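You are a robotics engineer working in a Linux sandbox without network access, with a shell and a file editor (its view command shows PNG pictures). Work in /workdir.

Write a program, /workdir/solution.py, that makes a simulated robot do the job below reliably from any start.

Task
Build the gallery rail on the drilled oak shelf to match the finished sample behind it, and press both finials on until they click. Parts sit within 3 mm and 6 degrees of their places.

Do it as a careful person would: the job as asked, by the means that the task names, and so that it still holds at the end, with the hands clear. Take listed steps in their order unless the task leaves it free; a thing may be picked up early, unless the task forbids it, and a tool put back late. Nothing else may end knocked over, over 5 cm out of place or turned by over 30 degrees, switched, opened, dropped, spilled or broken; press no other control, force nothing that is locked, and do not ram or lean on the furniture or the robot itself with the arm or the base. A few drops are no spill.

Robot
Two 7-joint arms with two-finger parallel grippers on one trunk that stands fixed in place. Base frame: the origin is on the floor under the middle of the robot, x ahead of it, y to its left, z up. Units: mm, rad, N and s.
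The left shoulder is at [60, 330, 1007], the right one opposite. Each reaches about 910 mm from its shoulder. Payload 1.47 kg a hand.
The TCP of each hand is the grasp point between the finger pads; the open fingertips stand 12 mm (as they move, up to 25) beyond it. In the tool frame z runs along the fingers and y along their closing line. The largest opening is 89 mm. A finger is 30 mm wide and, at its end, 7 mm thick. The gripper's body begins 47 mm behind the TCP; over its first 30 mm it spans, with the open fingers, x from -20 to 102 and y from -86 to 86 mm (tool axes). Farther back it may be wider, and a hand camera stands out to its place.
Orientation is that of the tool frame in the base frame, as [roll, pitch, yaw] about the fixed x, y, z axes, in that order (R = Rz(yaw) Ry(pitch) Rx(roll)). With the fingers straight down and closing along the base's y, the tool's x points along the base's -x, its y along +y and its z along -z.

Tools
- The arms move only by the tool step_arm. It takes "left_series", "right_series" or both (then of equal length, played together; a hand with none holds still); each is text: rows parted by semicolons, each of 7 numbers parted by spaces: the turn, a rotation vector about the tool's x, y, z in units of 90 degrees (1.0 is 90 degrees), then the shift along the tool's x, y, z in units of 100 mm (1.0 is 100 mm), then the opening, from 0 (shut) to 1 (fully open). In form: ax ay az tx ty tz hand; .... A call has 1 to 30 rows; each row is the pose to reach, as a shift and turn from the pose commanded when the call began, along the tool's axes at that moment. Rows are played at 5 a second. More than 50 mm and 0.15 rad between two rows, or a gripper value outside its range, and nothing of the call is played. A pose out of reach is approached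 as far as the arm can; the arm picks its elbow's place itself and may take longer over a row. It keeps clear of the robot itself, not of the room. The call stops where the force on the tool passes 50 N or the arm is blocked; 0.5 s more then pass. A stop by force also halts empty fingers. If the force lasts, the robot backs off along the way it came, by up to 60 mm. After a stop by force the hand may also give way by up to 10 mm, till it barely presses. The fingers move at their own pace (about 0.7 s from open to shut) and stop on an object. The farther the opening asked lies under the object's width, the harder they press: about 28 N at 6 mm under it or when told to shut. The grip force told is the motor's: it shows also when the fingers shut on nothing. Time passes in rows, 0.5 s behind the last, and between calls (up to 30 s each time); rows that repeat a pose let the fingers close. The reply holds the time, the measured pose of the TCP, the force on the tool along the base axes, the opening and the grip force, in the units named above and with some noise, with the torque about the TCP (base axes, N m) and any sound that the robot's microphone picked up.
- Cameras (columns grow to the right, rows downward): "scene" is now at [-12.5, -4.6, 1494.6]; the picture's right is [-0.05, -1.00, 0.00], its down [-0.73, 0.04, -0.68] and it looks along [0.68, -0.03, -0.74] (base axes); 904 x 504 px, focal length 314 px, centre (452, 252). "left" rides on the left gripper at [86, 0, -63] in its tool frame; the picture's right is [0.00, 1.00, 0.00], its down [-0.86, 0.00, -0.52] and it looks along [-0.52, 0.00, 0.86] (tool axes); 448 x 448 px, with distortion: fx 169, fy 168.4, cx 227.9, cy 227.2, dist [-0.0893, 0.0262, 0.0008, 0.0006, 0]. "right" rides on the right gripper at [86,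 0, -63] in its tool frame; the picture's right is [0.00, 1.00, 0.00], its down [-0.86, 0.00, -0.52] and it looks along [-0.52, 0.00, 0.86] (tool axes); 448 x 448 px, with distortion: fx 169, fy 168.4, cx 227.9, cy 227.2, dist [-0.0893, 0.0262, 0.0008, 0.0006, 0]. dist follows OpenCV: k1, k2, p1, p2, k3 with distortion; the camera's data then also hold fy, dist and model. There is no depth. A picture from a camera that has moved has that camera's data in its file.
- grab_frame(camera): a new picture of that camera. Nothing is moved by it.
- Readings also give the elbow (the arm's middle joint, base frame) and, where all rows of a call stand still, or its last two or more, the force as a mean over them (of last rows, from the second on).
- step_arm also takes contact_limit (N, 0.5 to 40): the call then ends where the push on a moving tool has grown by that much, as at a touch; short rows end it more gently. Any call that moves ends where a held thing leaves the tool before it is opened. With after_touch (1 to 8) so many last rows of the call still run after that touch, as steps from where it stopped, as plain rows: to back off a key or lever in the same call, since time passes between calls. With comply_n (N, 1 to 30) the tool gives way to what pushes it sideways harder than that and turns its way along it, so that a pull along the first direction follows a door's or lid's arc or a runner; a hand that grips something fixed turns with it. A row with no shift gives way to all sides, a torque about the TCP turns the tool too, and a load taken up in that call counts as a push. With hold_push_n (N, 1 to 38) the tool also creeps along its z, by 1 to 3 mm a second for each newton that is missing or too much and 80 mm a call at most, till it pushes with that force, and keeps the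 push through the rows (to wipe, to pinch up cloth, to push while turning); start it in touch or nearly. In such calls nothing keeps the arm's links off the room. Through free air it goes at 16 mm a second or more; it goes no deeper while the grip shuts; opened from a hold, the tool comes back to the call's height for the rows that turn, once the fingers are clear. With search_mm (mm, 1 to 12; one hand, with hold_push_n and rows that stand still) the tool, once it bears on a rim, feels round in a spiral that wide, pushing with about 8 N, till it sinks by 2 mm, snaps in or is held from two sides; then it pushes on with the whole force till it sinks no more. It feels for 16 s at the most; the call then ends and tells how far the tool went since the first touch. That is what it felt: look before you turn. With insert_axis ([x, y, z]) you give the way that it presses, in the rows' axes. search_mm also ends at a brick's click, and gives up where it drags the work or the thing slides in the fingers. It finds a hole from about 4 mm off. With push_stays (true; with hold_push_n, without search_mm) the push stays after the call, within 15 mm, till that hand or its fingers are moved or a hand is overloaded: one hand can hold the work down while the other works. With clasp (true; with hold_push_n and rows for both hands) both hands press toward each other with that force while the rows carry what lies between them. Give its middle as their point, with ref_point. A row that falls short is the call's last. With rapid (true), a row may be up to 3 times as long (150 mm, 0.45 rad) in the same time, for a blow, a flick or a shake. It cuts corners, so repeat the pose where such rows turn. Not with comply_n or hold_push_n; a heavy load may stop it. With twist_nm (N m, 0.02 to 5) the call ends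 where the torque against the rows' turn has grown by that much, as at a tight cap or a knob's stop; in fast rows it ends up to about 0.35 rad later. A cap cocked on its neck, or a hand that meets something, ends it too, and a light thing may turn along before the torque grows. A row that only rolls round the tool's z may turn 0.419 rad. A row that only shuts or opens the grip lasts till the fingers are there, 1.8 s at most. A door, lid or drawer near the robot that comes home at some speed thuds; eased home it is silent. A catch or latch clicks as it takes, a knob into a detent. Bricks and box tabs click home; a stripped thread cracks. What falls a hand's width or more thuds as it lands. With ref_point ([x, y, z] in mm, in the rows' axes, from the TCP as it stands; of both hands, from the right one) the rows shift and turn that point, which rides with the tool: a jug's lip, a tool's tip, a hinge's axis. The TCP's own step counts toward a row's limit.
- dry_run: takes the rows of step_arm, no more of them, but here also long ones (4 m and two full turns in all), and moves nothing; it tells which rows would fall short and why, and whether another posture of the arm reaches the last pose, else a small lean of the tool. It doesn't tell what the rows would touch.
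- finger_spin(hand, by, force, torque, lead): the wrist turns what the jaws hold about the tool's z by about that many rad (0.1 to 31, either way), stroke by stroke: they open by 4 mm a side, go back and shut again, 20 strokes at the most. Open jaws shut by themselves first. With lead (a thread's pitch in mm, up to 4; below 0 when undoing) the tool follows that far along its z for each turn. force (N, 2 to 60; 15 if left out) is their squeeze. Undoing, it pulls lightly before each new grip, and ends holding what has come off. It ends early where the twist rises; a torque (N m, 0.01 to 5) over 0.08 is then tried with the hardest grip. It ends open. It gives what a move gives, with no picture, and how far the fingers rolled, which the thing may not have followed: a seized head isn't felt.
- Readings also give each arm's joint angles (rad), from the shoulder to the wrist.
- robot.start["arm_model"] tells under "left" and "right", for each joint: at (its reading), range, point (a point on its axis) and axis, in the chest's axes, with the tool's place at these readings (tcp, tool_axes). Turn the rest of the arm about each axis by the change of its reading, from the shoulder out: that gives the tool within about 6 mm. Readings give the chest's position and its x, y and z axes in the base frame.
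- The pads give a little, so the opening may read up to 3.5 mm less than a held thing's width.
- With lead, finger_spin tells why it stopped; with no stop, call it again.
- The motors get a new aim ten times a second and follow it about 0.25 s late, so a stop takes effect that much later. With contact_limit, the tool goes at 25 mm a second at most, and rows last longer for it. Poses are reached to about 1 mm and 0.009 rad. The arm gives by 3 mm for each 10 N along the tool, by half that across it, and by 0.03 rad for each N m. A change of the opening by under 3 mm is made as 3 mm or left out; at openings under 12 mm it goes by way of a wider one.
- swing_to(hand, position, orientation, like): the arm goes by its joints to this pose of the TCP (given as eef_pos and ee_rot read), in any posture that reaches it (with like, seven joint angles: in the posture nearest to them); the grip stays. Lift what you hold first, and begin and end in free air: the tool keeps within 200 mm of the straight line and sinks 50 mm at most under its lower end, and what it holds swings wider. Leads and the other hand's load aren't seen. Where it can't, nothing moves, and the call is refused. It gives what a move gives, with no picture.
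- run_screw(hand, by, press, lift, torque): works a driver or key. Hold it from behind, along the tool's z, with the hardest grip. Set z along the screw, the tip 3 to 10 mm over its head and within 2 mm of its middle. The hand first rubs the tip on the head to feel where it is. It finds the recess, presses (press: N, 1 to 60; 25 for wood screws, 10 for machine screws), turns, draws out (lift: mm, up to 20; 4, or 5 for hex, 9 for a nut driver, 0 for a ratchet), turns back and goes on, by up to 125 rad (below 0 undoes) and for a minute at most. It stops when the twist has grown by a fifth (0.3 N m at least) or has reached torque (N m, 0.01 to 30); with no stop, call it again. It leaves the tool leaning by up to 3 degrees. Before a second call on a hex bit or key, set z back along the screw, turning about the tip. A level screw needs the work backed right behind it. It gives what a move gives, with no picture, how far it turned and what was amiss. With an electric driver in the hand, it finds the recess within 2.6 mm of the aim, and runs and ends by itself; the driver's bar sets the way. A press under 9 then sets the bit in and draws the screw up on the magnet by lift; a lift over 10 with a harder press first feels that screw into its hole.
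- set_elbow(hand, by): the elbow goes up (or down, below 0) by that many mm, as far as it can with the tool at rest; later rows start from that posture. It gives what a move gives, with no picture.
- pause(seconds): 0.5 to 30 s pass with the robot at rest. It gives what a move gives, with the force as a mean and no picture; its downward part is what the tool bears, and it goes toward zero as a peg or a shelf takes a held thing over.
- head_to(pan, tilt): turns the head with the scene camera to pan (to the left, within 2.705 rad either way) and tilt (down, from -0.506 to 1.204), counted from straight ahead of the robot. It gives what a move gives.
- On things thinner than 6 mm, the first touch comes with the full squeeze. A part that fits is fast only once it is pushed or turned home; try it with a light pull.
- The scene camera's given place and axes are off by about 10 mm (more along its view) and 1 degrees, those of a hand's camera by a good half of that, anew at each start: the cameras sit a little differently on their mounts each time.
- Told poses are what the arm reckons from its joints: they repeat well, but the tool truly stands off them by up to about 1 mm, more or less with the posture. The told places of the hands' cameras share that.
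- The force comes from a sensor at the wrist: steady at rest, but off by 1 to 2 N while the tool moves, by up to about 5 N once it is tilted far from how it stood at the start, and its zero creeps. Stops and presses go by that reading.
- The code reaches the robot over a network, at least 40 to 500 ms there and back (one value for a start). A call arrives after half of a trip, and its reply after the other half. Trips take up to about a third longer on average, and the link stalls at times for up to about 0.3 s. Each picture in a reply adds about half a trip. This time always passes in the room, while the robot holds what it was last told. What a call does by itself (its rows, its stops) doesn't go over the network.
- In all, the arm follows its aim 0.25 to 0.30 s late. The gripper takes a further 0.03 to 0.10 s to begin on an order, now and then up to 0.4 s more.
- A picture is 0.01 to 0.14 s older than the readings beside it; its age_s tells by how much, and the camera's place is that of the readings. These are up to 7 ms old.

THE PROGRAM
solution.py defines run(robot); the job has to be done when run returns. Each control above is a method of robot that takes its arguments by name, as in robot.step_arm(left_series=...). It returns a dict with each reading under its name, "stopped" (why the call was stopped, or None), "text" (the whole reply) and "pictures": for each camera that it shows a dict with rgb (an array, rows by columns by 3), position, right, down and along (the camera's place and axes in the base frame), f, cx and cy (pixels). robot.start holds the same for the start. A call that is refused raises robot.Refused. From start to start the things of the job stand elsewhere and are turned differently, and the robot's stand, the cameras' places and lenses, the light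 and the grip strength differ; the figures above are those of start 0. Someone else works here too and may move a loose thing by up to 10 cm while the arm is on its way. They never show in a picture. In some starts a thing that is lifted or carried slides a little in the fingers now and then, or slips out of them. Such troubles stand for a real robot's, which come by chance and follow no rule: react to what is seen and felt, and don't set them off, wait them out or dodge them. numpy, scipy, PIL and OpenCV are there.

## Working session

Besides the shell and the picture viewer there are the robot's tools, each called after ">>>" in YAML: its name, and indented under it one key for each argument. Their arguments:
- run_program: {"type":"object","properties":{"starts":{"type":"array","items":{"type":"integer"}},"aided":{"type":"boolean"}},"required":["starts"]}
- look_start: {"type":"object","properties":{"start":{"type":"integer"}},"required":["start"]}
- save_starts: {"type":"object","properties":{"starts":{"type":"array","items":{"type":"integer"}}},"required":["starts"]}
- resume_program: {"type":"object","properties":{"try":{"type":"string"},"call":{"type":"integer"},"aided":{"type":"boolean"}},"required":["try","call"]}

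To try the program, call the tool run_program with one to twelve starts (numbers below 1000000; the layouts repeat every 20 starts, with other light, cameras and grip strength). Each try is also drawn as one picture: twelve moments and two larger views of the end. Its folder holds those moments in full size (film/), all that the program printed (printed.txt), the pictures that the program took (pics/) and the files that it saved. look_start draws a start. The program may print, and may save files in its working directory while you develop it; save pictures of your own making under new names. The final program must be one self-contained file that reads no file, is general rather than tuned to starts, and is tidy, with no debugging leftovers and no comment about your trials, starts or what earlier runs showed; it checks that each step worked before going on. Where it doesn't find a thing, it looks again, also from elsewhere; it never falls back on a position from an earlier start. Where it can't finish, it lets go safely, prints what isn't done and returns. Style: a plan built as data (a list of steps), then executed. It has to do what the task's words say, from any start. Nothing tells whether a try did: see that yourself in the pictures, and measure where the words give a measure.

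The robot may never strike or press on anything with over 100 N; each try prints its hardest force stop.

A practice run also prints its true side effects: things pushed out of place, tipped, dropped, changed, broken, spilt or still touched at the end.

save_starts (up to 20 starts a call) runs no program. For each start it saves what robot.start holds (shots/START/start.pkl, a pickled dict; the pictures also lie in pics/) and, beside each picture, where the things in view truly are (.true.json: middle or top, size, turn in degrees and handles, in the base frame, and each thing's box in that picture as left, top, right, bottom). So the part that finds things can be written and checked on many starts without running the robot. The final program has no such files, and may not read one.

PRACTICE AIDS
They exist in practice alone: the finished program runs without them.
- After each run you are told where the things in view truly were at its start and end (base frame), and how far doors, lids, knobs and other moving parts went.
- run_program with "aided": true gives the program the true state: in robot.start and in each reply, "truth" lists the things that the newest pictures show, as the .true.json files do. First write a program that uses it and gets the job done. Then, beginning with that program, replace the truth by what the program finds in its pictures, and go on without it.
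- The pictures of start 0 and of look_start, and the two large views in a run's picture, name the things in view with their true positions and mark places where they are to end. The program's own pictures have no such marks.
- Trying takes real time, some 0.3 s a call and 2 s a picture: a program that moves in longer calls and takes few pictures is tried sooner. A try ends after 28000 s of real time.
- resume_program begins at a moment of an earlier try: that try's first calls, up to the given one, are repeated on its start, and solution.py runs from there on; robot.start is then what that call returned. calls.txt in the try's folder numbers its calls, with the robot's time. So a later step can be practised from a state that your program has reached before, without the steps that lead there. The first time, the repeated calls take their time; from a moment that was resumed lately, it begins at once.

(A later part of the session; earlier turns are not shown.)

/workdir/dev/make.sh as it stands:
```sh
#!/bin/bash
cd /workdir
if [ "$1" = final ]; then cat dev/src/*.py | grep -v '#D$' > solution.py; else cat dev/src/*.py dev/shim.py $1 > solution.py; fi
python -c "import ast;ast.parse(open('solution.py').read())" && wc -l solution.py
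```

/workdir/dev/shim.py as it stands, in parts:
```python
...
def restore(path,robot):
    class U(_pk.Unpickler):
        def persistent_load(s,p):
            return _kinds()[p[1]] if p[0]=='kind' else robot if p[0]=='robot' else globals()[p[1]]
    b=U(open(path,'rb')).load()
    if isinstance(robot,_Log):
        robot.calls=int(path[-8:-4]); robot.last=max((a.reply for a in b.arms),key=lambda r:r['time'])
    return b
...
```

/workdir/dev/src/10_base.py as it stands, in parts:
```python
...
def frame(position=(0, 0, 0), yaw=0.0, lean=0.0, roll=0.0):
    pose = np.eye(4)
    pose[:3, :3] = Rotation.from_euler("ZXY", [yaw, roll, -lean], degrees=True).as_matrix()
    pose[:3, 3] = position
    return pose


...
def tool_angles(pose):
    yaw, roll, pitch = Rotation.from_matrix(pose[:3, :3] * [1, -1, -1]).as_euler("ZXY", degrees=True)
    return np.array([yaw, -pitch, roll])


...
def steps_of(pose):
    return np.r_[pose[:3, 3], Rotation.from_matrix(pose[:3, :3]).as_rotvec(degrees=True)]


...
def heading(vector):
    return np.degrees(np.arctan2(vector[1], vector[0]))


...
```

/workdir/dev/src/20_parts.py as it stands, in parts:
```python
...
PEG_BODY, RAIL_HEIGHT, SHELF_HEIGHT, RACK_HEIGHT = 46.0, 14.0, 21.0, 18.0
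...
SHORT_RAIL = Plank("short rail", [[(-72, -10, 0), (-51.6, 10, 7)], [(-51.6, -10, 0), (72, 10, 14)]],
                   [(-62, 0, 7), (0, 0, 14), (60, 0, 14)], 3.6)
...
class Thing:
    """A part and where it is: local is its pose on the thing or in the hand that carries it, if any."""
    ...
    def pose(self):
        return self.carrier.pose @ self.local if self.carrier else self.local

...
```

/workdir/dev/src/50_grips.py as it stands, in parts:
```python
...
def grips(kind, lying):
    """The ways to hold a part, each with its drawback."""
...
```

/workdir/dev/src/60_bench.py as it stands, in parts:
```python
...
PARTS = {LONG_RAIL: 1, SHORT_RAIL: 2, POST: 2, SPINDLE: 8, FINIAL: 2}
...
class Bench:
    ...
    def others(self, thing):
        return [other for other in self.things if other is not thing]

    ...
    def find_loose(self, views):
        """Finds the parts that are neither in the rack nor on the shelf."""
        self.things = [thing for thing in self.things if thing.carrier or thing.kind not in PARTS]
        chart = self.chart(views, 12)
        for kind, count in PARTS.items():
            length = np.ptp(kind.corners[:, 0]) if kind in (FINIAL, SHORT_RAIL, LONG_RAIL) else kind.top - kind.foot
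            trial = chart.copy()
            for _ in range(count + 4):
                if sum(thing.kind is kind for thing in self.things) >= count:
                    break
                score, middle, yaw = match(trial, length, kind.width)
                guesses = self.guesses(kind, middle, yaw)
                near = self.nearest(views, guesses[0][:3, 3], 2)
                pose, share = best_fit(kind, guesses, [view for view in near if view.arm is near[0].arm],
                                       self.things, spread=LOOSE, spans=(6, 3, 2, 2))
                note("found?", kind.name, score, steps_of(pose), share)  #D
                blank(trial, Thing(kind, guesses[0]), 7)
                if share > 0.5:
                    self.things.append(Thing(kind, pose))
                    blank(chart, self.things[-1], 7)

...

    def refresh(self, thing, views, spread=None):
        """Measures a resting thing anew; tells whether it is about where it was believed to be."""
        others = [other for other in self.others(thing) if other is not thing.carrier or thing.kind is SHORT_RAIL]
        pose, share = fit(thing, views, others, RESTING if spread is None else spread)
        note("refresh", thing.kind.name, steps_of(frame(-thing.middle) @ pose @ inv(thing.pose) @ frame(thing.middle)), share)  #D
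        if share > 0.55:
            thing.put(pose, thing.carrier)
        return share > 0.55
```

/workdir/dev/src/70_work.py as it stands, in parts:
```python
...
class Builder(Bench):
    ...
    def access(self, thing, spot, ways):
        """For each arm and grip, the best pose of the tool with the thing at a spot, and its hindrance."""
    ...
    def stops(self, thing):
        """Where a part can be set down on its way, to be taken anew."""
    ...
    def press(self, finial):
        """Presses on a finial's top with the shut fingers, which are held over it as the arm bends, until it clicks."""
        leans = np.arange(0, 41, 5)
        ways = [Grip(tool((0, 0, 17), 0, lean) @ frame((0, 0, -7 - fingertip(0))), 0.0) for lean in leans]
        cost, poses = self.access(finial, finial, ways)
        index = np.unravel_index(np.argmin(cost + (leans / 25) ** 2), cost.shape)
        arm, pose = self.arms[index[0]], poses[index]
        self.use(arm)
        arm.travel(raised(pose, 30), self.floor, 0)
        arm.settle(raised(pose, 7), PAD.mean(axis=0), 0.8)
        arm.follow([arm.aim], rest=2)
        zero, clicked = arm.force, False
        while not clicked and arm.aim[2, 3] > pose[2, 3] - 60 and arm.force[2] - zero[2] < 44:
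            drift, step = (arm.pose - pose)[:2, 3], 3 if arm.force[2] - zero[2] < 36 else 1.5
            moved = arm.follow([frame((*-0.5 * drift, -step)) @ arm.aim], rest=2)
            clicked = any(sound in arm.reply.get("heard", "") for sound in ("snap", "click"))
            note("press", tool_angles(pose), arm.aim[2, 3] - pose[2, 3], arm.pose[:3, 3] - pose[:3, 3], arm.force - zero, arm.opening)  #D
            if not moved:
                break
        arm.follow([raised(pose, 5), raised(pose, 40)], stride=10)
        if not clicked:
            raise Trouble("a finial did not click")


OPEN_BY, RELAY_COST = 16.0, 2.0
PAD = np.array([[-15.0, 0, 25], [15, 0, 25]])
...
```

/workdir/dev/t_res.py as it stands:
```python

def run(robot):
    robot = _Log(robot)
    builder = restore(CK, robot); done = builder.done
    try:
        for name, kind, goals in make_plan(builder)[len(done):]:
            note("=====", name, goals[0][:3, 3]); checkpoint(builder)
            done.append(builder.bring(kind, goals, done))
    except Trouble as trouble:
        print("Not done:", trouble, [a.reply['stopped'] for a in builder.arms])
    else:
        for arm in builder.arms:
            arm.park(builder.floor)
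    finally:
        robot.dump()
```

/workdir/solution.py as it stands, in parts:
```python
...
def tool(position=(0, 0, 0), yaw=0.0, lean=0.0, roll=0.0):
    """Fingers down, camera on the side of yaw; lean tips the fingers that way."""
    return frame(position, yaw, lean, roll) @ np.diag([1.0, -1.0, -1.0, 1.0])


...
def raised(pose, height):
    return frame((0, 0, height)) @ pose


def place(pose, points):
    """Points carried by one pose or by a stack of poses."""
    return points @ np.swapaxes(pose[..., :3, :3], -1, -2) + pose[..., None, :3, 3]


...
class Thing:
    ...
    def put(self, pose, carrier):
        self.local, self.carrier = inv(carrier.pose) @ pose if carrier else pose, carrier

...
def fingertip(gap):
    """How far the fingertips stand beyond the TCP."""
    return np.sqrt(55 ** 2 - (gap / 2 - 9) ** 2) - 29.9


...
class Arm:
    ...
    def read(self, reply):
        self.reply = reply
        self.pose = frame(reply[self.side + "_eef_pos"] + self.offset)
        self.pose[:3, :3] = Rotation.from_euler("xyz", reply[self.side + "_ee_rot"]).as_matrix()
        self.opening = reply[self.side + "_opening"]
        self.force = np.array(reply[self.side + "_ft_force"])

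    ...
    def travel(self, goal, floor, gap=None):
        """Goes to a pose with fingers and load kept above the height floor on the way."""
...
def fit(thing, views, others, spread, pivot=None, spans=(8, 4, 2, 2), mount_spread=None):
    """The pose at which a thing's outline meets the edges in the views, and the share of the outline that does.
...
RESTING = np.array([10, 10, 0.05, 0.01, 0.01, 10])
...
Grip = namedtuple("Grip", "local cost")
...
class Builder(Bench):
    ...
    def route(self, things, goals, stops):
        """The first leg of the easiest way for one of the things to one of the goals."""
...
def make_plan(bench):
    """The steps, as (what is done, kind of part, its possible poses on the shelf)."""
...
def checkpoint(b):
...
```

View /workdir/dev/v.png

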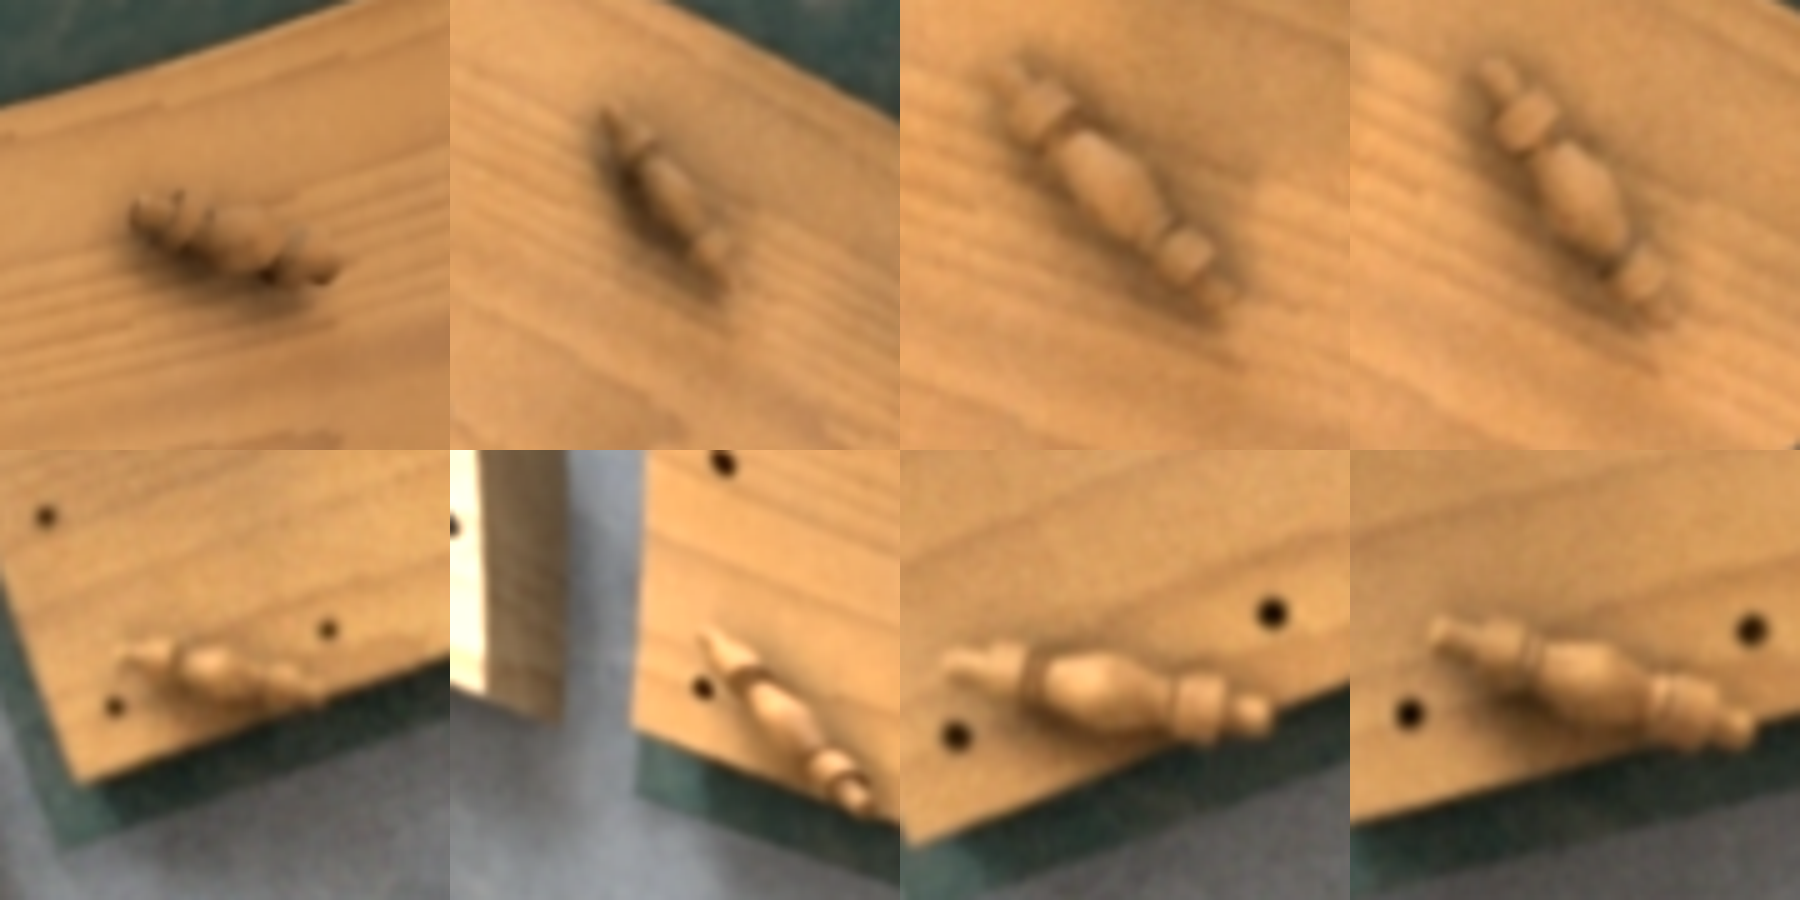

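```bash
cd /workdir/dev; ls ../runs/017_start10/ck*; cat > o8.py <<'E'
from off import *
b=restore('/workdir/runs/017_start10/ck0332.pkl',None)
print(steps_of(b.shelf.pose))
rails=[t for t in b.things if t.kind is SHORT_RAIL]
ways=grips(SHORT_RAIL,False)
def show(name,spot,th):
    c,p=b.access(th,spot,ways)
    print(name,spot.middle,heading(spot.pose[:,0]).round(),[ (np.isfinite(c[a]).sum(), c[a].min().round(2)) for a in (0,1)])
    return c
for t in rails: show('start',t,t)
for y in (-180,180):
    g=Thing(SHORT_RAIL,frame((0,y,PEG_BODY)),b.shelf); c=show('goal',g,rails[0])
    for a in (0,1):
        for i in np.where(np.isfinite(c[a]))[0]: print('   ',a,ways[i].local[:3,3],tool_angles(ways[i].local),c[a][i].round(2))
for s in b.stops(rails[0]): show('stop',s,rails[0])
E
python o8.py
```

```text
../runs/017_start10/ck0030.pkl
../runs/017_start10/ck0078.pkl
../runs/017_start10/ck0110.pkl
../runs/017_start10/ck0136.pkl
../runs/017_start10/ck0163.pkl
../runs/017_start10/ck0191.pkl
../runs/017_start10/ck0214.pkl
../runs/017_start10/ck0242.pkl
../runs/017_start10/ck0277.pkl
../runs/017_start10/ck0299.pkl
../runs/017_start10/ck0332.pkl
[760.8   58.92 761.55  -0.09   0.01 172.57]
start [ 705.28 -343.    746.18] -4.0 [(np.int64(0), np.float64(inf)), (np.int64(0), np.float64(inf))]
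start [ 742.24 -252.39  746.61] -11.0 [(np.int64(0), np.float64(inf)), (np.int64(0), np.float64(inf))]
goal [784.02 237.42 814.54] 173.0 [(np.int64(13), np.float64(0.0)), (np.int64(0), np.float64(inf))]
    0 [-23.51  -0.    30.12] [180.  15.   0.] 0.0
    0 [-23.76  -0.    31.08] [180.  25.   0.] 0.0
    0 [-23.89  -0.    31.16] [180.  35.   0.] 1.32
    0 [-3.51 -0.   30.12] [180.  15.   0.] 0.0
    0 [-3.76 -0.   31.08] [180.  25.   0.] 0.01
    0 [16.49 -0.   30.12] [180.  15.   0.] 0.0
    0 [16.24 -0.   31.08] [180.  25.   0.] 0.08
    0 [30.    0.   27.09] [180.  -0.   0.] 0.42
    0 [36.49 -0.   30.12] [180.  15.   0.] 0.0
    0 [36.24 -0.   31.08] [180.  25.   0.] 0.22
    0 [50.    0.   27.09] [180.  -0.   0.] 0.0
    0 [56.49 -0.   30.12] [180.  15.   0.] 0.0
    0 [56.24 -0.   31.08] [180.  25.   0.] 0.41
goal [ 737.48 -119.56  814.56] 173.0 [(np.int64(19), np.float64(0.04)), (np.int64(36), np.float64(0.02))]
    0 [-23.89  -0.    31.16] [180.  35.   0.] 1.22
    0 [-22.86  -0.    30.35] [180.  45.   0.] 0.11
    0 [-4.09  0.   31.23] [ -0. -30.   0.] 1.41
    0 [-3.89 -0.   31.16] [180.  35.   0.] 0.12
    0 [-2.86 -0.   30.35] [180.  45.   0.] 0.18
    0 [15.91  0.   31.23] [ -0. -30.   0.] 0.48
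    0 [16.24 -0.   31.08] [180.  25.   0.] 0.8
    0 [16.11 -0.   31.16] [180.  35.   0.] 0.07
    0 [17.14 -0.   30.35] [180.  45.   0.] 0.25
    0 [35.91  0.   31.23] [ -0. -30.   0.] 0.44
    0 [36.24 -0.   31.08] [180.  25.   0.] 0.04
    0 [36.11 -0.   31.16] [180.  35.   0.] 0.08
    0 [37.14 -0.   30.35] [180.  45.   0.] 0.32
    0 [55.91  0.   31.23] [ -0. -30.   0.] 0.42
    0 [56.49  0.   30.12] [ -0. -15.   0.] 1.39
    0 [56.49 -0.   30.12] [180.  15.   0.] 0.81
    0 [56.24 -0.   31.08] [180.  25.   0.] 0.05
    0 [56.11 -0.   31.16] [180.  35.   0.] 0.09
    0 [57.14 -0.   30.35] [180.  45.   0.] 0.36
    1 [-24.09   0.    31.23] [ -0. -30.   0.] 0.44
    1 [-23.51   0.    30.12] [ -0. -15.   0.] 0.7
    1 [-23.51  -0.    30.12] [180.  15.   0.] 0.02
    1 [-23.76  -0.    31.08] [180.  25.   0.] 0.04
    1 [-23.89  -0.    31.16] [180.  35.   0.] 0.33
    1 [-22.86  -0.    30.35] [180.  45.   0.] 0.82
    1 [-4.09  0.   31.23] [ -0. -30.   0.] 0.46
    1 [-3.51  0.   30.12] [ -0. -15.   0.] 0.66
    1 [-3.51 -0.   30.12] [180.  15.   0.] 0.03
    1 [-3.76 -0.   31.08] [180.  25.   0.] 0.05
    1 [-3.89 -0.   31.16] [180.  35.   0.] 0.44
    1 [-2.86 -0.   30.35] [180.  45.   0.] 0.82
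    1 [15.91  0.   31.23] [ -0. -30.   0.] 0.5
    1 [16.49  0.   30.12] [ -0. -15.   0.] 0.62
    1 [10.    0.   27.09] [-0.  0.  0.] 1.34
    1 [10.    0.   27.09] [180.  -0.   0.] 0.47
    1 [16.49 -0.   30.12] [180.  15.   0.] 0.03
    1 [16.24 -0.   31.08] [180.  25.   0.] 0.05
    1 [16.11 -0.   31.16] [180.  35.   0.] 0.53
    1 [17.14 -0.   30.35] [180.  45.   0.] 0.79
    1 [35.91  0.   31.23] [ -0. -30.   0.] 0.54
    1 [36.49  0.   30.12] [ -0. -15.   0.] 0.58
    1 [30.    0.   27.09] [-0.  0.  0.] 0.85
    1 [30.    0.   27.09] [180.  -0.   0.] 0.02
    1 [36.49 -0.   30.12] [180.  15.   0.] 0.03
    1 [36.24 -0.   31.08] [180.  25.   0.] 0.06
    1 [36.11 -0.   31.16] [180.  35.   0.] 0.6
    1 [37.14 -0.   30.35] [180.  45.   0.] 0.75
    1 [55.91  0.   31.23] [ -0. -30.   0.] 0.58
    1 [56.49  0.   30.12] [ -0. -15.   0.] 0.55
    1 [50.    0.   27.09] [-0.  0.  0.] 0.82
    1 [50.    0.   27.09] [180.  -0.   0.] 0.02
    1 [56.49 -0.   30.12] [180.  15.   0.] 0.03
    1 [56.24 -0.   31.08] [180.  25.   0.] 0.09
    1 [56.11 -0.   31.16] [180.  35.   0.] 0.66
    1 [57.14 -0.   30.35] [180.  45.   0.] 0.71
stop [752.25 132.64 768.53] 173.0 [(np.int64(22), np.float64(0.0)), (np.int64(7), np.float64(0.19))]
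stop [765.64 130.9  768.54] -127.0 [(np.int64(32), np.float64(0.17)), (np.int64(12), np.float64(0.03))]
stop [770.1  130.32 768.55] -97.0 [(np.int64(0), np.float64(inf)), (np.int64(0), np.float64(inf))]
stop [765.64 130.9  768.54] -67.0 [(np.int64(21), np.float64(0.1)), (np.int64(0), np.float64(inf))]
stop [752.25 132.64 768.53] -7.0 [(np.int64(22), np.float64(0.0)), (np.int64(3), np.float64(0.21))]
stop [765.64 130.9  768.54] 53.0 [(np.int64(26), np.float64(0.17)), (np.int64(8), np.float64(0.06))]
stop [770.1  130.32 768.55] 83.0 [(np.int64(0), np.float64(inf)), (np.int64(0), np.float64(inf))]
stop [765.64 130.9  768.54] 113.0 [(np.int64(24), np.float64(0.1)), (np.int64(0), np.float64(inf))]
stop [742.94  61.25 768.53] 173.0 [(np.int64(26), np.float64(0.01)), (np.int64(23), np.float64(0.08))]
stop [756.33  59.5  768.55] -127.0 [(np.int64(14), np.float64(1.23)), (np.int64(23), np.float64(0.03))]
stop [760.79  58.92 768.55] -97.0 [(np.int64(0), np.float64(inf)), (np.int64(4), np.float64(0.59))]
stop [756.33  59.5  768.55] -67.0 [(np.int64(26), np.float64(0.08)), (np.int64(0), np.float64(inf))]
stop [742.94  61.25 768.53] -7.0 [(np.int64(24), np.float64(0.01)), (np.int64(19), np.float64(0.08))]
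stop [756.33  59.5  768.55] 53.0 [(np.int64(11), np.float64(1.27)), (np.int64(19), np.float64(0.04))]
stop [760.79  58.92 768.55] 83.0 [(np.int64(0), np.float64(inf)), (np.int64(2), np.float64(0.59))]
stop [756.33  59.5  768.55] 113.0 [(np.int64(32), np.float64(0.08)), (np.int64(0), np.float64(inf))]
stop [733.64 -10.15 768.54] 173.0 [(np.int64(30), np.float64(0.02)), (np.int64(32), np.float64(0.04))]
stop [747.02 -11.89 768.55] -127.0 [(np.int64(0), np.float64(inf)), (np.int64(20), np.float64(0.03))]
stop [751.48 -12.48 768.56] -97.0 [(np.int64(0), np.float64(inf)), (np.int64(12), np.float64(0.18))]
stop [747.02 -11.89 768.55] -67.0 [(np.int64(22), np.float64(0.07)), (np.int64(0), np.float64(inf))]
stop [733.64 -10.15 768.54] -7.0 [(np.int64(27), np.float64(0.02)), (np.int64(28), np.float64(0.04))]
stop [747.02 -11.89 768.55] 53.0 [(np.int64(0), np.float64(inf)), (np.int64(17), np.float64(0.03))]
stop [751.48 -12.48 768.56] 83.0 [(np.int64(0), np.float64(inf)), (np.int64(11), np.float64(0.18))]
stop [747.02 -11.89 768.55] 113.0 [(np.int64(26), np.float64(0.07)), (np.int64(0), np.float64(inf))]
```

```bash
cd /workdir; python - <<'E'
import re
p='dev/src/60_bench.py'; s=open(p).read()
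s=s.replace("""                    self.things.append(Thing(kind, pose))
""","""                    self.things.append(Thing(kind, self.grounded(kind, pose)))
""")
s=s.replace("""            thing.put(pose, thing.carrier)
""","""            thing.put(self.grounded(thing.kind, pose), thing.carrier)
""")
s=s.replace("""    def refresh(self""","""    def grounded(self, kind, pose):
        return raised(pose, max(0, self.table - place(pose, kind.corners)[:, 2].min()))

    def refresh(self""")
open(p,'w').write(s)
p='dev/t_res.py'; s=open(p).read()
s=s.replace("done = builder.done\n","done = builder.done\n    for t in builder.things:\n        if t.carrier is None and t.kind in PARTS: t.local=builder.grounded(t.kind,t.local)\n")
s=s.replace("""print("Not done:", trouble,""","""checkpoint(builder); print("Not done:", trouble,""")
open(p,'w').write(s)
E
cd dev; cat > o9.py <<'E'
from off import *
b=restore(sys.argv[1],None); done=b.done
for t in b.things:
    if t.carrier is None and t.kind in PARTS: t.local=b.grounded(t.kind,t.local)
for name,kind,goals in make_plan(b)[len(done):]:
    goals=[Thing(kind,g,b.shelf) for g in goals]; things=[t for t in b.things if t.kind is kind and t not in done]
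    try:
        for k in range(3):
            leg=b.route(things,goals,b.stops); leg.thing.local,leg.thing.carrier=leg.goal.local,leg.goal.carrier; things=[leg.thing]
            if leg.leave in goals: done.append(leg.thing); break
    except Trouble as e: print('FAIL',name,e)
E
python o9.py ../runs/017_start10/ck0332.pkl; python o9.py ../runs/017_start14/ck0030.pkl | tail -9; cd ..; dev/make.sh dev/t_res.py; echo "CK='/workdir/runs/017_start10/ck0332.pkl'" >> solution.py
```

```text
route 3.25 right short rail [ 705.28 -343.    747.67] [ -4.25 -14.98  -0.01] grip [-3.51  0.   30.12] -> [733.64 -10.15 768.54] [172.57 -15.06   0.  ] relay
route 0.04 left short rail [733.64 -10.15 768.54] [-7.43 15.06 -0.  ] grip [16.49  0.   30.12] -> [784.02 237.42 814.54] [-7.43 15.06 -0.  ] final
route 1.47 right short rail [ 742.24 -252.39  747.7 ] [-11.34   0.05  -0.  ] grip [10.   -0.   27.09] -> [ 737.48 -119.56  814.56] [172.57  -0.06   0.  ] final
route 4.80 left long rail [570.09 107.72 747.73] [-93.01  14.98   0.  ] grip [-6.49  0.   30.12] -> [705.57  61.22 825.  ] [-97.43  16.1    0.06] relay
route 2.38 left long rail [705.57  61.22 825.  ] [-96.66 -13.65  35.05] grip [ 3.91 -8.36 18.94] -> [822.23  50.91 814.62] [-97.43 -15.    35.06] final
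route 0.40 left finial [ 587.92 -249.52  753.31] [-28.09  28.    -0.  ] grip [-5.16  2.98 31.2 ] -> [845.5  229.4  833.36] [ 2.57 27.94  0.  ] final
route 0.55 right finial [ 547.45 -209.56  753.32] [70.19 20.   -0.  ] grip [-2.6  -7.14 30.71] -> [ 798.96 -127.57  833.38] [ 2.57 19.94  0.  ] final
route 0.12 left spindle [723.72 335.31 781.65] [50.14 12.01 -0.  ] grip [-3.35 -3.99 57.5 ] -> [675.7  169.14 784.16] [-19.53  12.06  -0.04] final
route 0.00 left spindle [723.63 371.31 781.65] [ 0.14 12.01 -0.  ] grip [-5.21 -0.   57.5 ] -> [734.7  180.04 784.1 ] [-9.53 12.06 -0.04] final
route 4.51 right short rail [ 749.83 -308.89  747.  ] [-2.2  15.03  0.01] grip [-36.49   0.    30.12] -> [736.65  70.54 768.03] [10.47 14.94  0.04] relay
route 2.41 left short rail [736.65  70.54 768.03] [-169.53    0.06   -0.04] grip [-10.    -0.    27.09] -> [734.78 179.99 814.1 ] [10.47 -0.06  0.04] final
route 5.63 right short rail [ 725.5  -375.48  747.02] [-1.2  -0.05  0.01] grip [50.    0.   27.09] -> [762.82 -71.06 767.92] [-169.53    0.06   -0.04] relay
route 0.02 right short rail [762.82 -71.06 767.92] [10.47 14.94  0.04] grip [16.49  0.   30.12] -> [ 800.2  -174.02  813.82] [10.47 14.94  0.04] final
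route 3.20 left long rail [563.96  -7.69 747.08] [-98.02  44.96  -0.  ] grip [-115.14   -0.     30.35] -> [828.45  14.25 813.9 ] [-79.53  44.96  -0.06] final
route 0.42 left finial [ 595.57 -256.72  752.72] [-50.75  20.     0.01] grip [-4.89  5.82 30.71] -> [795.75 191.27 832.78] [-49.53  20.06  -0.04] final
route 1.01 right finial [ 581.19 -338.72  752.6 ] [51.66 35.    0.01] grip [-3.05 -5.29 31.16] -> [ 861.16 -162.74  832.51] [ 0.47 35.06 -0.04] final
1137 solution.py
```

>>> resume_program:
  try: "017_start10"
  call: 332
  aided: true

```text
start 10: the program ran to its end; ended at 679 s after 89 calls; force stops 0; side effects: none; picture: runs/018_start10/film.png
truly, at the start (base frame, mm): drilled oak shelf middle [762.0, 59.0, 751.0], turned 83.0 degrees; turned spindle middle [676.0, 421.0, 781.0], turned -90.0 degrees; turned spindle middle [676.0, 385.0, 781.0], turned -90.0 degrees; turned spindle middle [676.0, 349.0, 781.0], turned -90.0 degrees; turned spindle middle [676.0, 313.0, 781.0], turned -90.0 degrees; turned spindle middle [724.0, 421.0, 781.0], turned -90.0 degrees; turned spindle middle [724.0, 385.0, 781.0], turned -90.0 degrees; turned spindle middle [724.0, 349.0, 781.0], turned -90.0 degrees; turned spindle middle [724.0, 313.0, 781.0], turned -90.0 degrees; dark corner post middle [676.0, 457.0, 788.0], turned -90.0 degrees; short top rail middle [741.0, -253.0, 747.0], turned -102.0 degrees; dark corner post middle [724.0, 457.0, 788.0], turned -90.0 degrees; short top rail middle [704.0, -343.0, 747.0], turned -95.0 degrees; long top rail middle [570.0, 107.0, 747.0], turned -93.0 degrees; dark finial middle [586.0, -249.0, 752.0], turned -66.0 degrees; dark finial middle [547.0, -208.0, 752.0], turned -105.0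 degrees
truly, at the end (base frame, mm): drilled oak shelf middle [761.0, 59.0, 751.0], turned 83.0 degrees; turned spindle middle [836.0, 158.0, 784.0], turned -155.0 degrees; turned spindle middle [827.0, 86.0, 784.0], turned -156.0 degrees; turned spindle middle [809.0, -56.0, 784.0], turned -166.0 degrees; turned spindle middle [725.0, 245.0, 784.0], turned -109.0 degrees; turned spindle middle [784.0, 237.0, 784.0], turned -145.0 degrees; turned spindle middle [818.0, 15.0, 784.0], turned -166.0 degrees; turned spindle middle [679.0, -112.0, 784.0], turned -176.0 degrees; short top rail middle [739.0, -120.0, 814.0], turned 83.0 degrees; dark corner post middle [846.0, 229.0, 791.0], turned -177.0 degrees; short top rail middle [785.0, 237.0, 814.0], turned 83.0 degrees; long top rail middle [707.0, 60.0, 824.0], turned -97.0 degrees; dark finial middle [586.0, -249.0, 752.0], turned -66.0 degrees; dark finial middle [547.0, -208.0, 752.0], turned -105.0 degrees; finished sample shelf middle [988.0, 120.0, 792.0], turned -95.0 degrees
Not done: the long rail is not where it was [None, None]
```

```bash
cd /workdir; grep -v "sink\|extra" runs/018_start10/log.txt | cut -c1-200; ls runs/018_start10/v*; python dev/view.py $(ls runs/018_start10/v*.pkl | tail -4) -s 1 -c 4
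```

```text
[c332 v0 t520] ===== lay a short rail [   0. -180.   46.]
[c332 v0 t520] route 3.25 right short rail [ 705.28 -343.    747.67] [ -4.25 -14.98  -0.01] grip [-3.51  0.   30.12] -> [733.64 -10.15 768.54] [172.57 -15.06   0.  ] relay
[c336 v1 t529] refresh short rail [-1.31 -1.31 -1.29 -0.   -0.05 -0.43] 0.91
[c341 v1 t536] gripped 20.00 [-1.3 -0.1  1.1] [ 0.11  0.2   0.75 -0.05 -0.08  0.13]
[c344 v2 t544] in hand [ 0.1   0.99  1.37 -0.04  0.05 -0.01] 0.78 at [-216. -144.    0.]
[c344 v2 t544] in hand [-0.05  0.98  1.64 -0.03  0.01 -0.01] 0.78 at [-216. -144.    0.]
[c346 v3 t547] refresh shelf [ 1.57 -1.24 -0.01 -0.    0.    0.38] 0.96
[c350 v3 t553] put [0. 0.] from [ 0.02 -0.56  3.95 -0.04  0.05  0.12] to [-0.32 -0.31 -0.54 -0.05 -0.12  0.12] 20.00
[c352 v3 t556] route 0.04 left short rail [735.67 -11.57 768.53] [-7.05 15.06 -0.  ] grip [16.49  0.   30.12] -> [784.42 236.33 814.52] [-7.05 15.06 -0.  ] final
[c356 v4 t566] refresh shelf [-0.87  1.3   0.   -0.    0.   -0.42] 0.99
[c356 v4 t566] refresh short rail [ 1.17 -0.75  0.13 -0.   -0.02  0.24] 1.00
[c362 v4 t575] gripped 20.00 [0.7 0.5 0.3] [-0.11 -0.04  0.54 -0.06  0.1   0.1 ]
[c365 v5 t579] in hand [-0.4  -0.13 -0.16 -0.04  0.04  0.2 ] 0.98 at [ 0. 60.  0.]
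[c365 v5 t579] in hand [-0.4  -0.13 -0.17 -0.04  0.05  0.2 ] 0.98 at [ 0. 60.  0.]
[c367 v6 t581] refresh shelf [-0.81  0.1   0.    0.    0.    0.08] 0.99
[c371 v6 t593] put [0. 0.] from [-0.39  0.08 28.79  0.04  0.07 -0.11] to [-0.42 -0.23  0.29  0.04  0.07 -0.11] 20.00
[c373 v6 t596] ===== lay a short rail [  0. 180.  46.]
[c373 v6 t596] route 1.47 right short rail [ 742.24 -252.39  747.7 ] [-11.34   0.05  -0.  ] grip [10.   -0.   27.09] -> [ 737.49 -119.41  814.56] [172.61  -0.06   0.01] final
[c377 v7 t603] refresh short rail [-0.41 -1.51 -1.35 -0.   -0.02 -0.29] 0.99
[c386 v7 t615] gripped 20.00 [-1.   0.2  1. ] [ 0.54 -0.11  0.44  0.09 -0.07 -0.06]
[c389 v8 t623] in hand [ 0.22  0.63  0.79  0.01  0.09 -0.22] 0.82 at [-144.  -48.    0.]
[c389 v8 t623] in hand [ 0.1   0.62  0.94  0.01  0.03 -0.22] 0.82 at [-144.  -48.    0.]
[c391 v9 t626] refresh shelf [-0.16 -0.73 -0.    0.    0.    0.5 ] 1.00
[c397 v9 t640] put [0. 0.] from [ 0.34  0.06 27.59 -0.   -0.04 -0.25] to [ 0.04 -0.04 -0.09 -0.18  0.01 -0.36] 20.00
[c399 v9 t643] ===== lay the long rail [-62.   0.  46.]
[c399 v9 t643] route 4.81 left long rail [570.09 107.72 747.73] [-93.01  14.98   0.  ] grip [-6.49  0.   30.12] -> [705.29  60.13 824.99] [-96.89  16.11   0.06] relay
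[c403 v10 t653] refresh long rail [-0.15 -0.68 -0.21 -0.12  0.01 -0.14] 0.99
[c408 v10 t660] gripped 20.00 [-0.2  0.6 -0.1] [ 0.17  0.19  0.02 -0.27 -0.2   0.24]
[c411 v11 t663] in hand [-0.1   0.18  0.3  -0.14  0.01  0.39] 0.98 at [-132.    0.    0.]
[c411 v11 t663] in hand [-0.1   0.18  0.31 -0.14  0.01  0.39] 0.97 at [-132.    0.    0.]
[c413 v12 t666] refresh shelf [ 1.19 -0.16  0.    0.   -0.   -0.51] 1.00
[c417 v12 t672] put [0. 0.] from [0.35 0.66 4.56 0.2  0.08 0.03] to [ 0.2   0.46  0.29  0.08 -0.15 -0.  ] 20.00
[c419 v12 t674] route 2.40 left long rail [706.5   60.47 824.99] [-96.63 -13.65  35.05] grip [ 3.91 -8.36 18.94] -> [823.16  50.22 814.61] [-97.4  -14.99  35.06] final
[c421 v13 t679] refresh shelf [-1.38 -1.47  0.   -0.   -0.   -0.09] 1.00
[c421 v13 t679] refresh long rail [ 1.2   0.88  0.14 -0.05 -0.    0.1 ] 0.55
runs/018_start10/v000.pkl
runs/018_start10/v001.pkl
runs/018_start10/v002.pkl
runs/018_start10/v003.pkl
runs/018_start10/v004.pkl
runs/018_start10/v005.pkl
runs/018_start10/v006.pkl
runs/018_start10/v007.pkl
runs/018_start10/v008.pkl
runs/018_start10/v009.pkl
runs/018_start10/v010.pkl
runs/018_start10/v011.pkl
runs/018_start10/v012.pkl
```

View /workdir/dev/v.png

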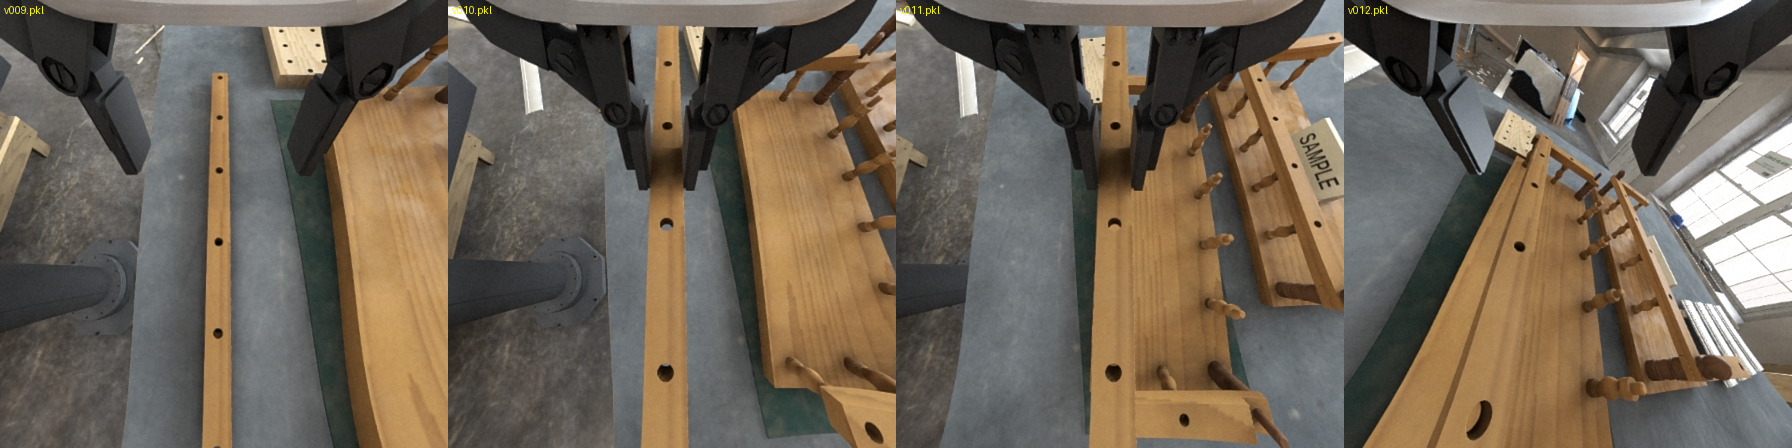

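```bash
cd /workdir; python - <<'E'
p='dev/src/60_bench.py'; s=open(p).read()
s=s.replace("""        others = [other for other in self.others(thing) if other is not thing.carrier or thing.kind is SHORT_RAIL]
        pose, share = fit(thing, views, others, RESTING if spread is None else spread)
""","""        pose, share = fit(thing, views, self.others(thing), RESTING if spread is None else spread)
""")
open(p,'w').write(s)
E
ls runs/018_start10/ck*; tail -3 runs/018_start10/calls.txt | cut -c1-100; dev/make.sh dev/t_res.py; echo "CK='/workdir/runs/018_start10/ck0421.pkl'" >> solution.py
```

```text
runs/018_start10/ck0332.pkl
runs/018_start10/ck0373.pkl
runs/018_start10/ck0399.pkl
runs/018_start10/ck0421.pkl
419 674.4 s step_arm
420 678.7 s step_arm
421 678.8 s grab_frame
1136 solution.py
```

>>> resume_program:
  try: "018_start10"
  call: 421
  aided: true

```text
start 10: the program ran to its end; ended at 779 s after 68 calls; force stops 0; side effects: none; picture: runs/019_start10/film.png
truly, at the start (base frame, mm): drilled oak shelf middle [762.0, 59.0, 751.0], turned 83.0 degrees; turned spindle middle [676.0, 421.0, 781.0], turned -90.0 degrees; turned spindle middle [676.0, 385.0, 781.0], turned -90.0 degrees; turned spindle middle [676.0, 349.0, 781.0], turned -90.0 degrees; turned spindle middle [676.0, 313.0, 781.0], turned -90.0 degrees; turned spindle middle [724.0, 421.0, 781.0], turned -90.0 degrees; turned spindle middle [724.0, 385.0, 781.0], turned -90.0 degrees; turned spindle middle [724.0, 349.0, 781.0], turned -90.0 degrees; turned spindle middle [724.0, 313.0, 781.0], turned -90.0 degrees; dark corner post middle [676.0, 457.0, 788.0], turned -90.0 degrees; short top rail middle [741.0, -253.0, 747.0], turned -102.0 degrees;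 dark corner post middle [724.0, 457.0, 788.0], turned -90.0 degrees; short top rail middle [704.0, -343.0, 747.0], turned -95.0 degrees; long top rail middle [570.0, 107.0, 747.0], turned -93.0 degrees; dark finial middle [586.0, -249.0, 752.0], turned -66.0 degrees; dark finial middle [547.0, -208.0, 752.0], turned -105.0 degrees
truly, at the end (base frame, mm): drilled oak shelf middle [761.0, 59.0, 751.0], turned 83.0 degrees; turned spindle middle [839.0, 158.0, 784.0], turned -142.0 degrees; turned spindle middle [829.0, 87.0, 784.0], turned -143.0 degrees; turned spindle middle [809.0, -56.0, 784.0], turned -167.0 degrees; turned spindle middle [738.0, -120.0, 784.0], turned 177.0 degrees; turned spindle middle [725.0, 245.0, 784.0], turned -110.0 degrees; turned spindle middle [782.0, 238.0, 784.0], turned -142.0 degrees; turned spindle middle [819.0, 15.0, 784.0], turned -172.0 degrees; turned spindle middle [679.0, -112.0, 784.0], turned -175.0 degrees; short top rail middle [738.0, -120.0, 814.0], turned 83.0 degrees; dark corner post middle [850.0, 229.0, 793.0], turned -174.0 degrees; short top rail middle [792.0, 237.0, 823.0], turned 83.0 degrees; long top rail middle [826.0, 51.0, 815.0], turned -99.0 degrees; dark finial middle [854.0, 229.0, 837.0], turned -33.0 degrees; dark finial middle [547.0, -208.0, 752.0], turned -105.0 degrees; finished sample shelf middle [988.0, 120.0, 792.0], turned -95.0 degrees
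Not done: a finial did not click [None, None]
```

```bash
cd /workdir; grep -v "extra" runs/019_start10/log.txt | cut -c1-200 | head -70; python dev/view.py $(ls runs/019_start10/v*.pkl | head -8) -s 1 -c 4
```

```text
[c421 v0 t679] ===== lay the long rail [-62.   0.  46.]
[c421 v0 t679] route 2.39 left long rail [705.13  59.09 824.99] [-96.72 -13.65  35.05] grip [ 3.91 -8.36 18.94] -> [821.77  48.65 814.61] [-97.49 -14.99  35.06] final
[c423 v1 t682] refresh shelf [ 0.2  -0.    0.01 -0.   -0.   -0.07] 0.99
[c423 v1 t682] refresh long rail [ 0.95  0.59  0.34 -0.06  0.01  0.08] 0.72
[c427 v1 t688] gripped 24.40 [1.7 1.  3.3] [-0.1   0.41  0.92  0.15  0.15  0.28]
[c430 v2 t691] in hand [-0.15  0.24 -0.07  0.25  0.06  0.54] 0.55 at [0. 0. 0.]
[c430 v2 t691] in hand [-0.15  0.24 -0.07  0.26  0.07  0.54] 0.55 at [0. 0. 0.]
[c432 v3 t693] refresh shelf [-0.37  1.8   0.    0.   -0.    0.04] 0.99
[c438 v3 t704]    sink -14.00 [-0.3  1.1  3.3] [0.14, 0.18, 0.06]
[c441 v3 t708]    sink -13.80 [0.2 0.  3.4] [0.13, 0.16, 0.02]
[c441 v3 t708] put [0. 0.] from [-0.01 -0.08 20.9  -0.02 -0.03  0.04] to [-0.75 -0.27  7.26  0.28  0.25 -0.14] 24.40
[c445 v3 t714]    sink -7.60 [-0.3  0.   3.1] [0.16, 0.18, 0.06]
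[c445 v3 t714] put [0. 0.] from [-0.01 -0.08 20.9  -0.02 -0.03  0.04] to [-1.24  0.84  0.05  0.2   0.36 -0.07] 24.40
[c447 v3 t717] ===== press a finial on [ -62. -180.   60.]
[c447 v3 t717] route 0.40 left finial [ 587.92 -249.52  753.31] [-28.09  28.    -0.  ] grip [-5.16  2.98 31.2 ] -> [845.17 228.87 833.34] [ 2.47 27.94  0.01] final
[c449 v4 t721] refresh finial [-1.35  1.45 -0.12  0.02 -0.   -7.23] 0.98
[c454 v4 t728] gripped 18.50 [0.8 0.6 0.4] [-0.14  0.01 -0.25  0.15  0.14 -0.13]
[c457 v5 t734] in hand [ 0.1  -0.09  0.14  0.    0.03  0.  ] 0.57 at [ 0. 60.  0.]
[c457 v5 t734] in hand [ 0.1  -0.1   0.55  0.   -0.95  0.  ] 0.57 at [ 0. 60.  0.]
[c459 v6 t736] refresh shelf [ 0.58  1.04 -0.    0.   -0.    0.12] 1.00
[c465 v6 t746]    sink -12.20 [-0.5  0.1  2.7] [-0.08, 0.18, -0.02]
[c465 v6 t746] put [0. 0.] from [-0.2  -0.34 14.56  0.08 -0.08  0.3 ] to [-0.04 -0.22  2.07  0.03 -0.18  0.19] 18.50
[c471 v6 t755] press [-7.41 24.94  0.01] 4.00 [-0.29  0.62  2.67] [0.  0.1 0.2] 0.00
[c472 v6 t757] press [-7.41 24.94  0.01] 1.00 [-0.09 -0.38  0.47] [-0.2  0.   1.4] 0.00
[c473 v6 t758] press [-7.41 24.94  0.01] -2.00 [ 0.91 -0.38  0.17] [-0.5  0.   4.2] 0.00
[c474 v6 t759] press [-7.41 24.94  0.01] -5.00 [ 0.91  0.12 -0.03] [-0.6 -0.2  5.7] 0.00
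[c475 v6 t760] press [-7.41 24.94  0.01] -8.00 [ 1.01  0.12 -0.33] [-1.  -0.2  8.5] 0.00
[c476 v6 t762] press [-7.41 24.94  0.01] -11.00 [ 1.21 -0.38 -0.43] [-1.1  0.1 10.7] 0.00
[c477 v6 t763] press [-7.41 24.94  0.01] -14.00 [ 0.21  0.02 -7.63] [-0.9 -0.1  7.3] 0.00
[c478 v6 t764] press [-7.41 24.94  0.01] -17.00 [ 0.71  0.42 -8.63] [-0.9  0.   9.3] 0.00
[c479 v6 t766] press [-7.41 24.94  0.01] -20.00 [ -1.09  -0.38 -12.63] [-2.2  0.3  8.7] 0.00
[c480 v6 t767] press [-7.41 24.94  0.01] -23.00 [ -0.09  -0.38 -12.63] [-2.9  0.  11.5] 0.00
[c481 v6 t768] press [-7.41 24.94  0.01] -26.00 [  0.71  -0.18 -12.63] [-2.8  0.  14. ] 0.00
[c482 v6 t769] press [-7.41 24.94  0.01] -29.00 [  0.91  -0.28 -12.73] [-3.   0.4 16.3] 0.00
[c483 v6 t771] press [-7.41 24.94  0.01] -32.00 [  0.91  -0.18 -12.73] [-3.1 -0.2 19.2] 0.00
[c484 v6 t772] press [-7.41 24.94  0.01] -35.00 [  1.51  -0.18 -12.93] [-3.9 -0.2 21.6] 0.00
[c485 v6 t773] press [-7.41 24.94  0.01] -38.00 [  1.51  -0.18 -12.93] [-3.9 -0.1 24.1] 0.00
[c486 v6 t774] press [-7.41 24.94  0.01] -41.00 [  1.31  -0.18 -12.93] [-4.3  0.2 26.7] 0.00
[c487 v6 t776] press [-7.41 24.94  0.01] -44.00 [  1.01  -0.38 -12.73] [-4.2  0.4 29.5] 0.00
[c488 v6 t778]    STOP stopped in row 3 (left hand): the arm was blocked (hand on something outside); the command
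[c488 v6 t778] press [-7.41 24.94  0.01] -12.33 [  1.81  -0.28 -12.33] [-1.9  0.   2.7] 0.00
```

View /workdir/dev/v.png

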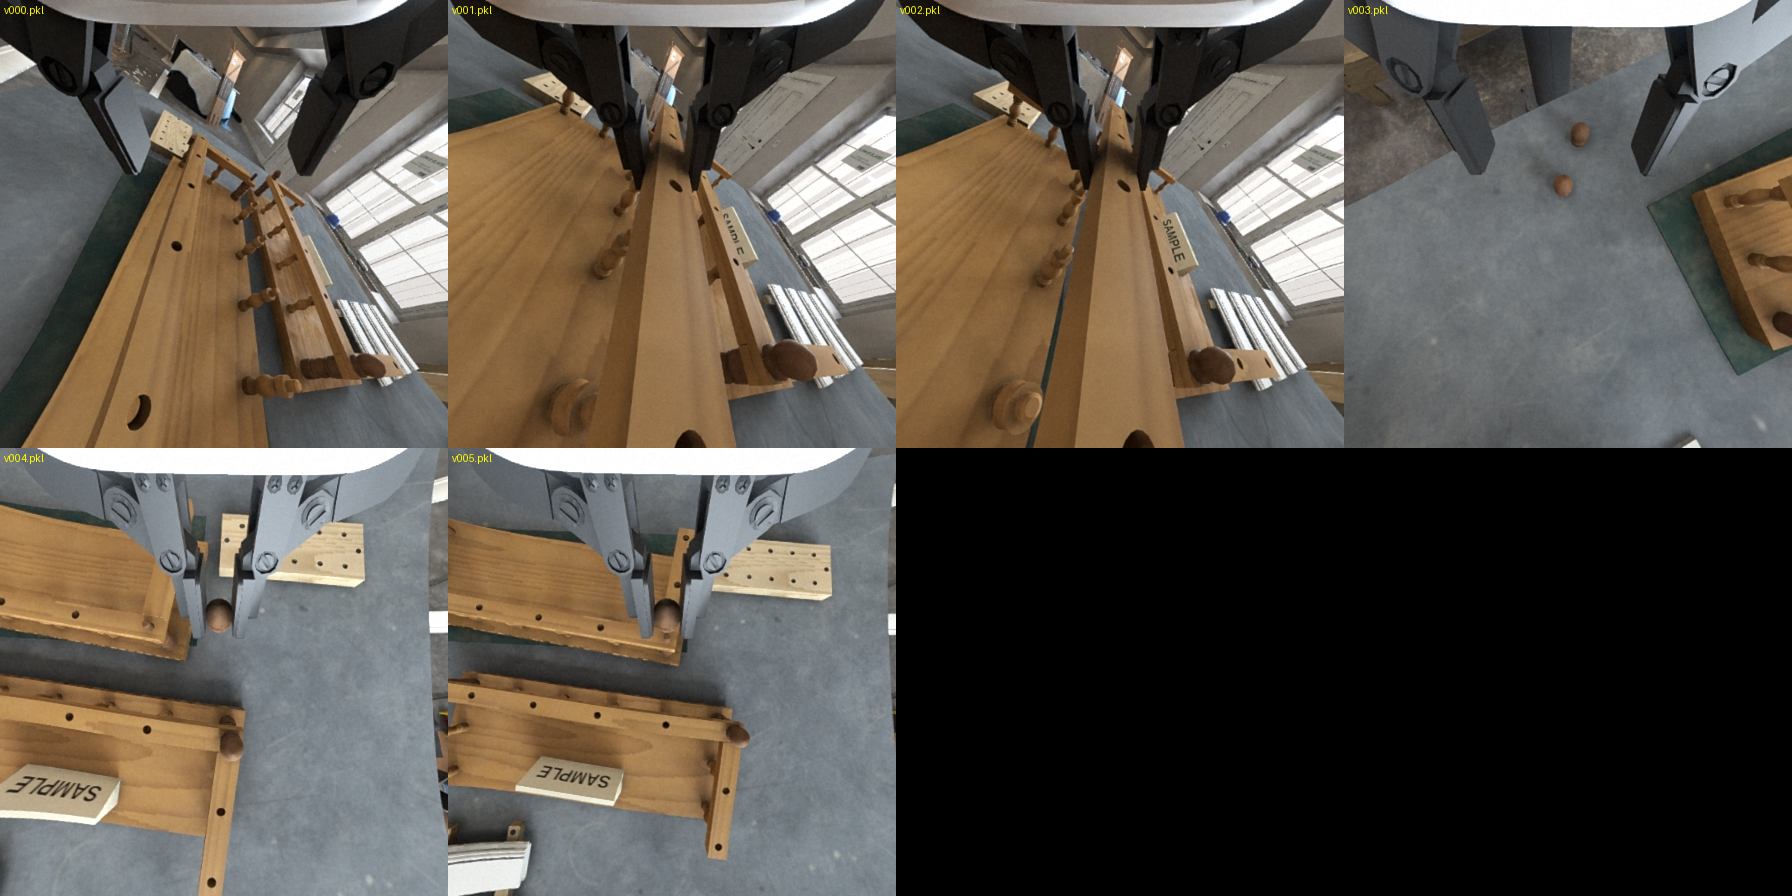

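```bash
cd /workdir
python - <<'E'
p='dev/src/70_work.py'; s=open(p).read()
a=s.index("        leans = np.arange(0, 41, 5)"); b=s.index("        arm, pose = self.arms[index[0]], poses[index]")
s=s[:a]+'''        rolls = np.arange(-35, 36, 5)
        ways = [Grip(tool((0, 0, 15), 0, 0, roll) @ frame((0, 0, -6.2 - fingertip(NEST))), 0.0) for roll in rolls]
        cost, poses = self.access(finial, finial, ways)
        index = np.unravel_index(np.argmin(cost + (rolls / 25) ** 2), cost.shape)
'''+s[b:]
s=s.replace("arm.travel(raised(pose, 30), self.floor, 0)","arm.travel(raised(pose, 30), self.floor, NEST)")
s=s.replace("OPEN_BY, RELAY_COST = 16.0, 2.0","OPEN_BY, RELAY_COST, NEST = 16.0, 2.0, 12.0")
open(p,'w').write(s)
E
dev/make.sh dev/t_res.py; echo "CK='/workdir/runs/019_start10/ck0447.pkl'" >> solution.py
```

```text
1136 solution.py
```

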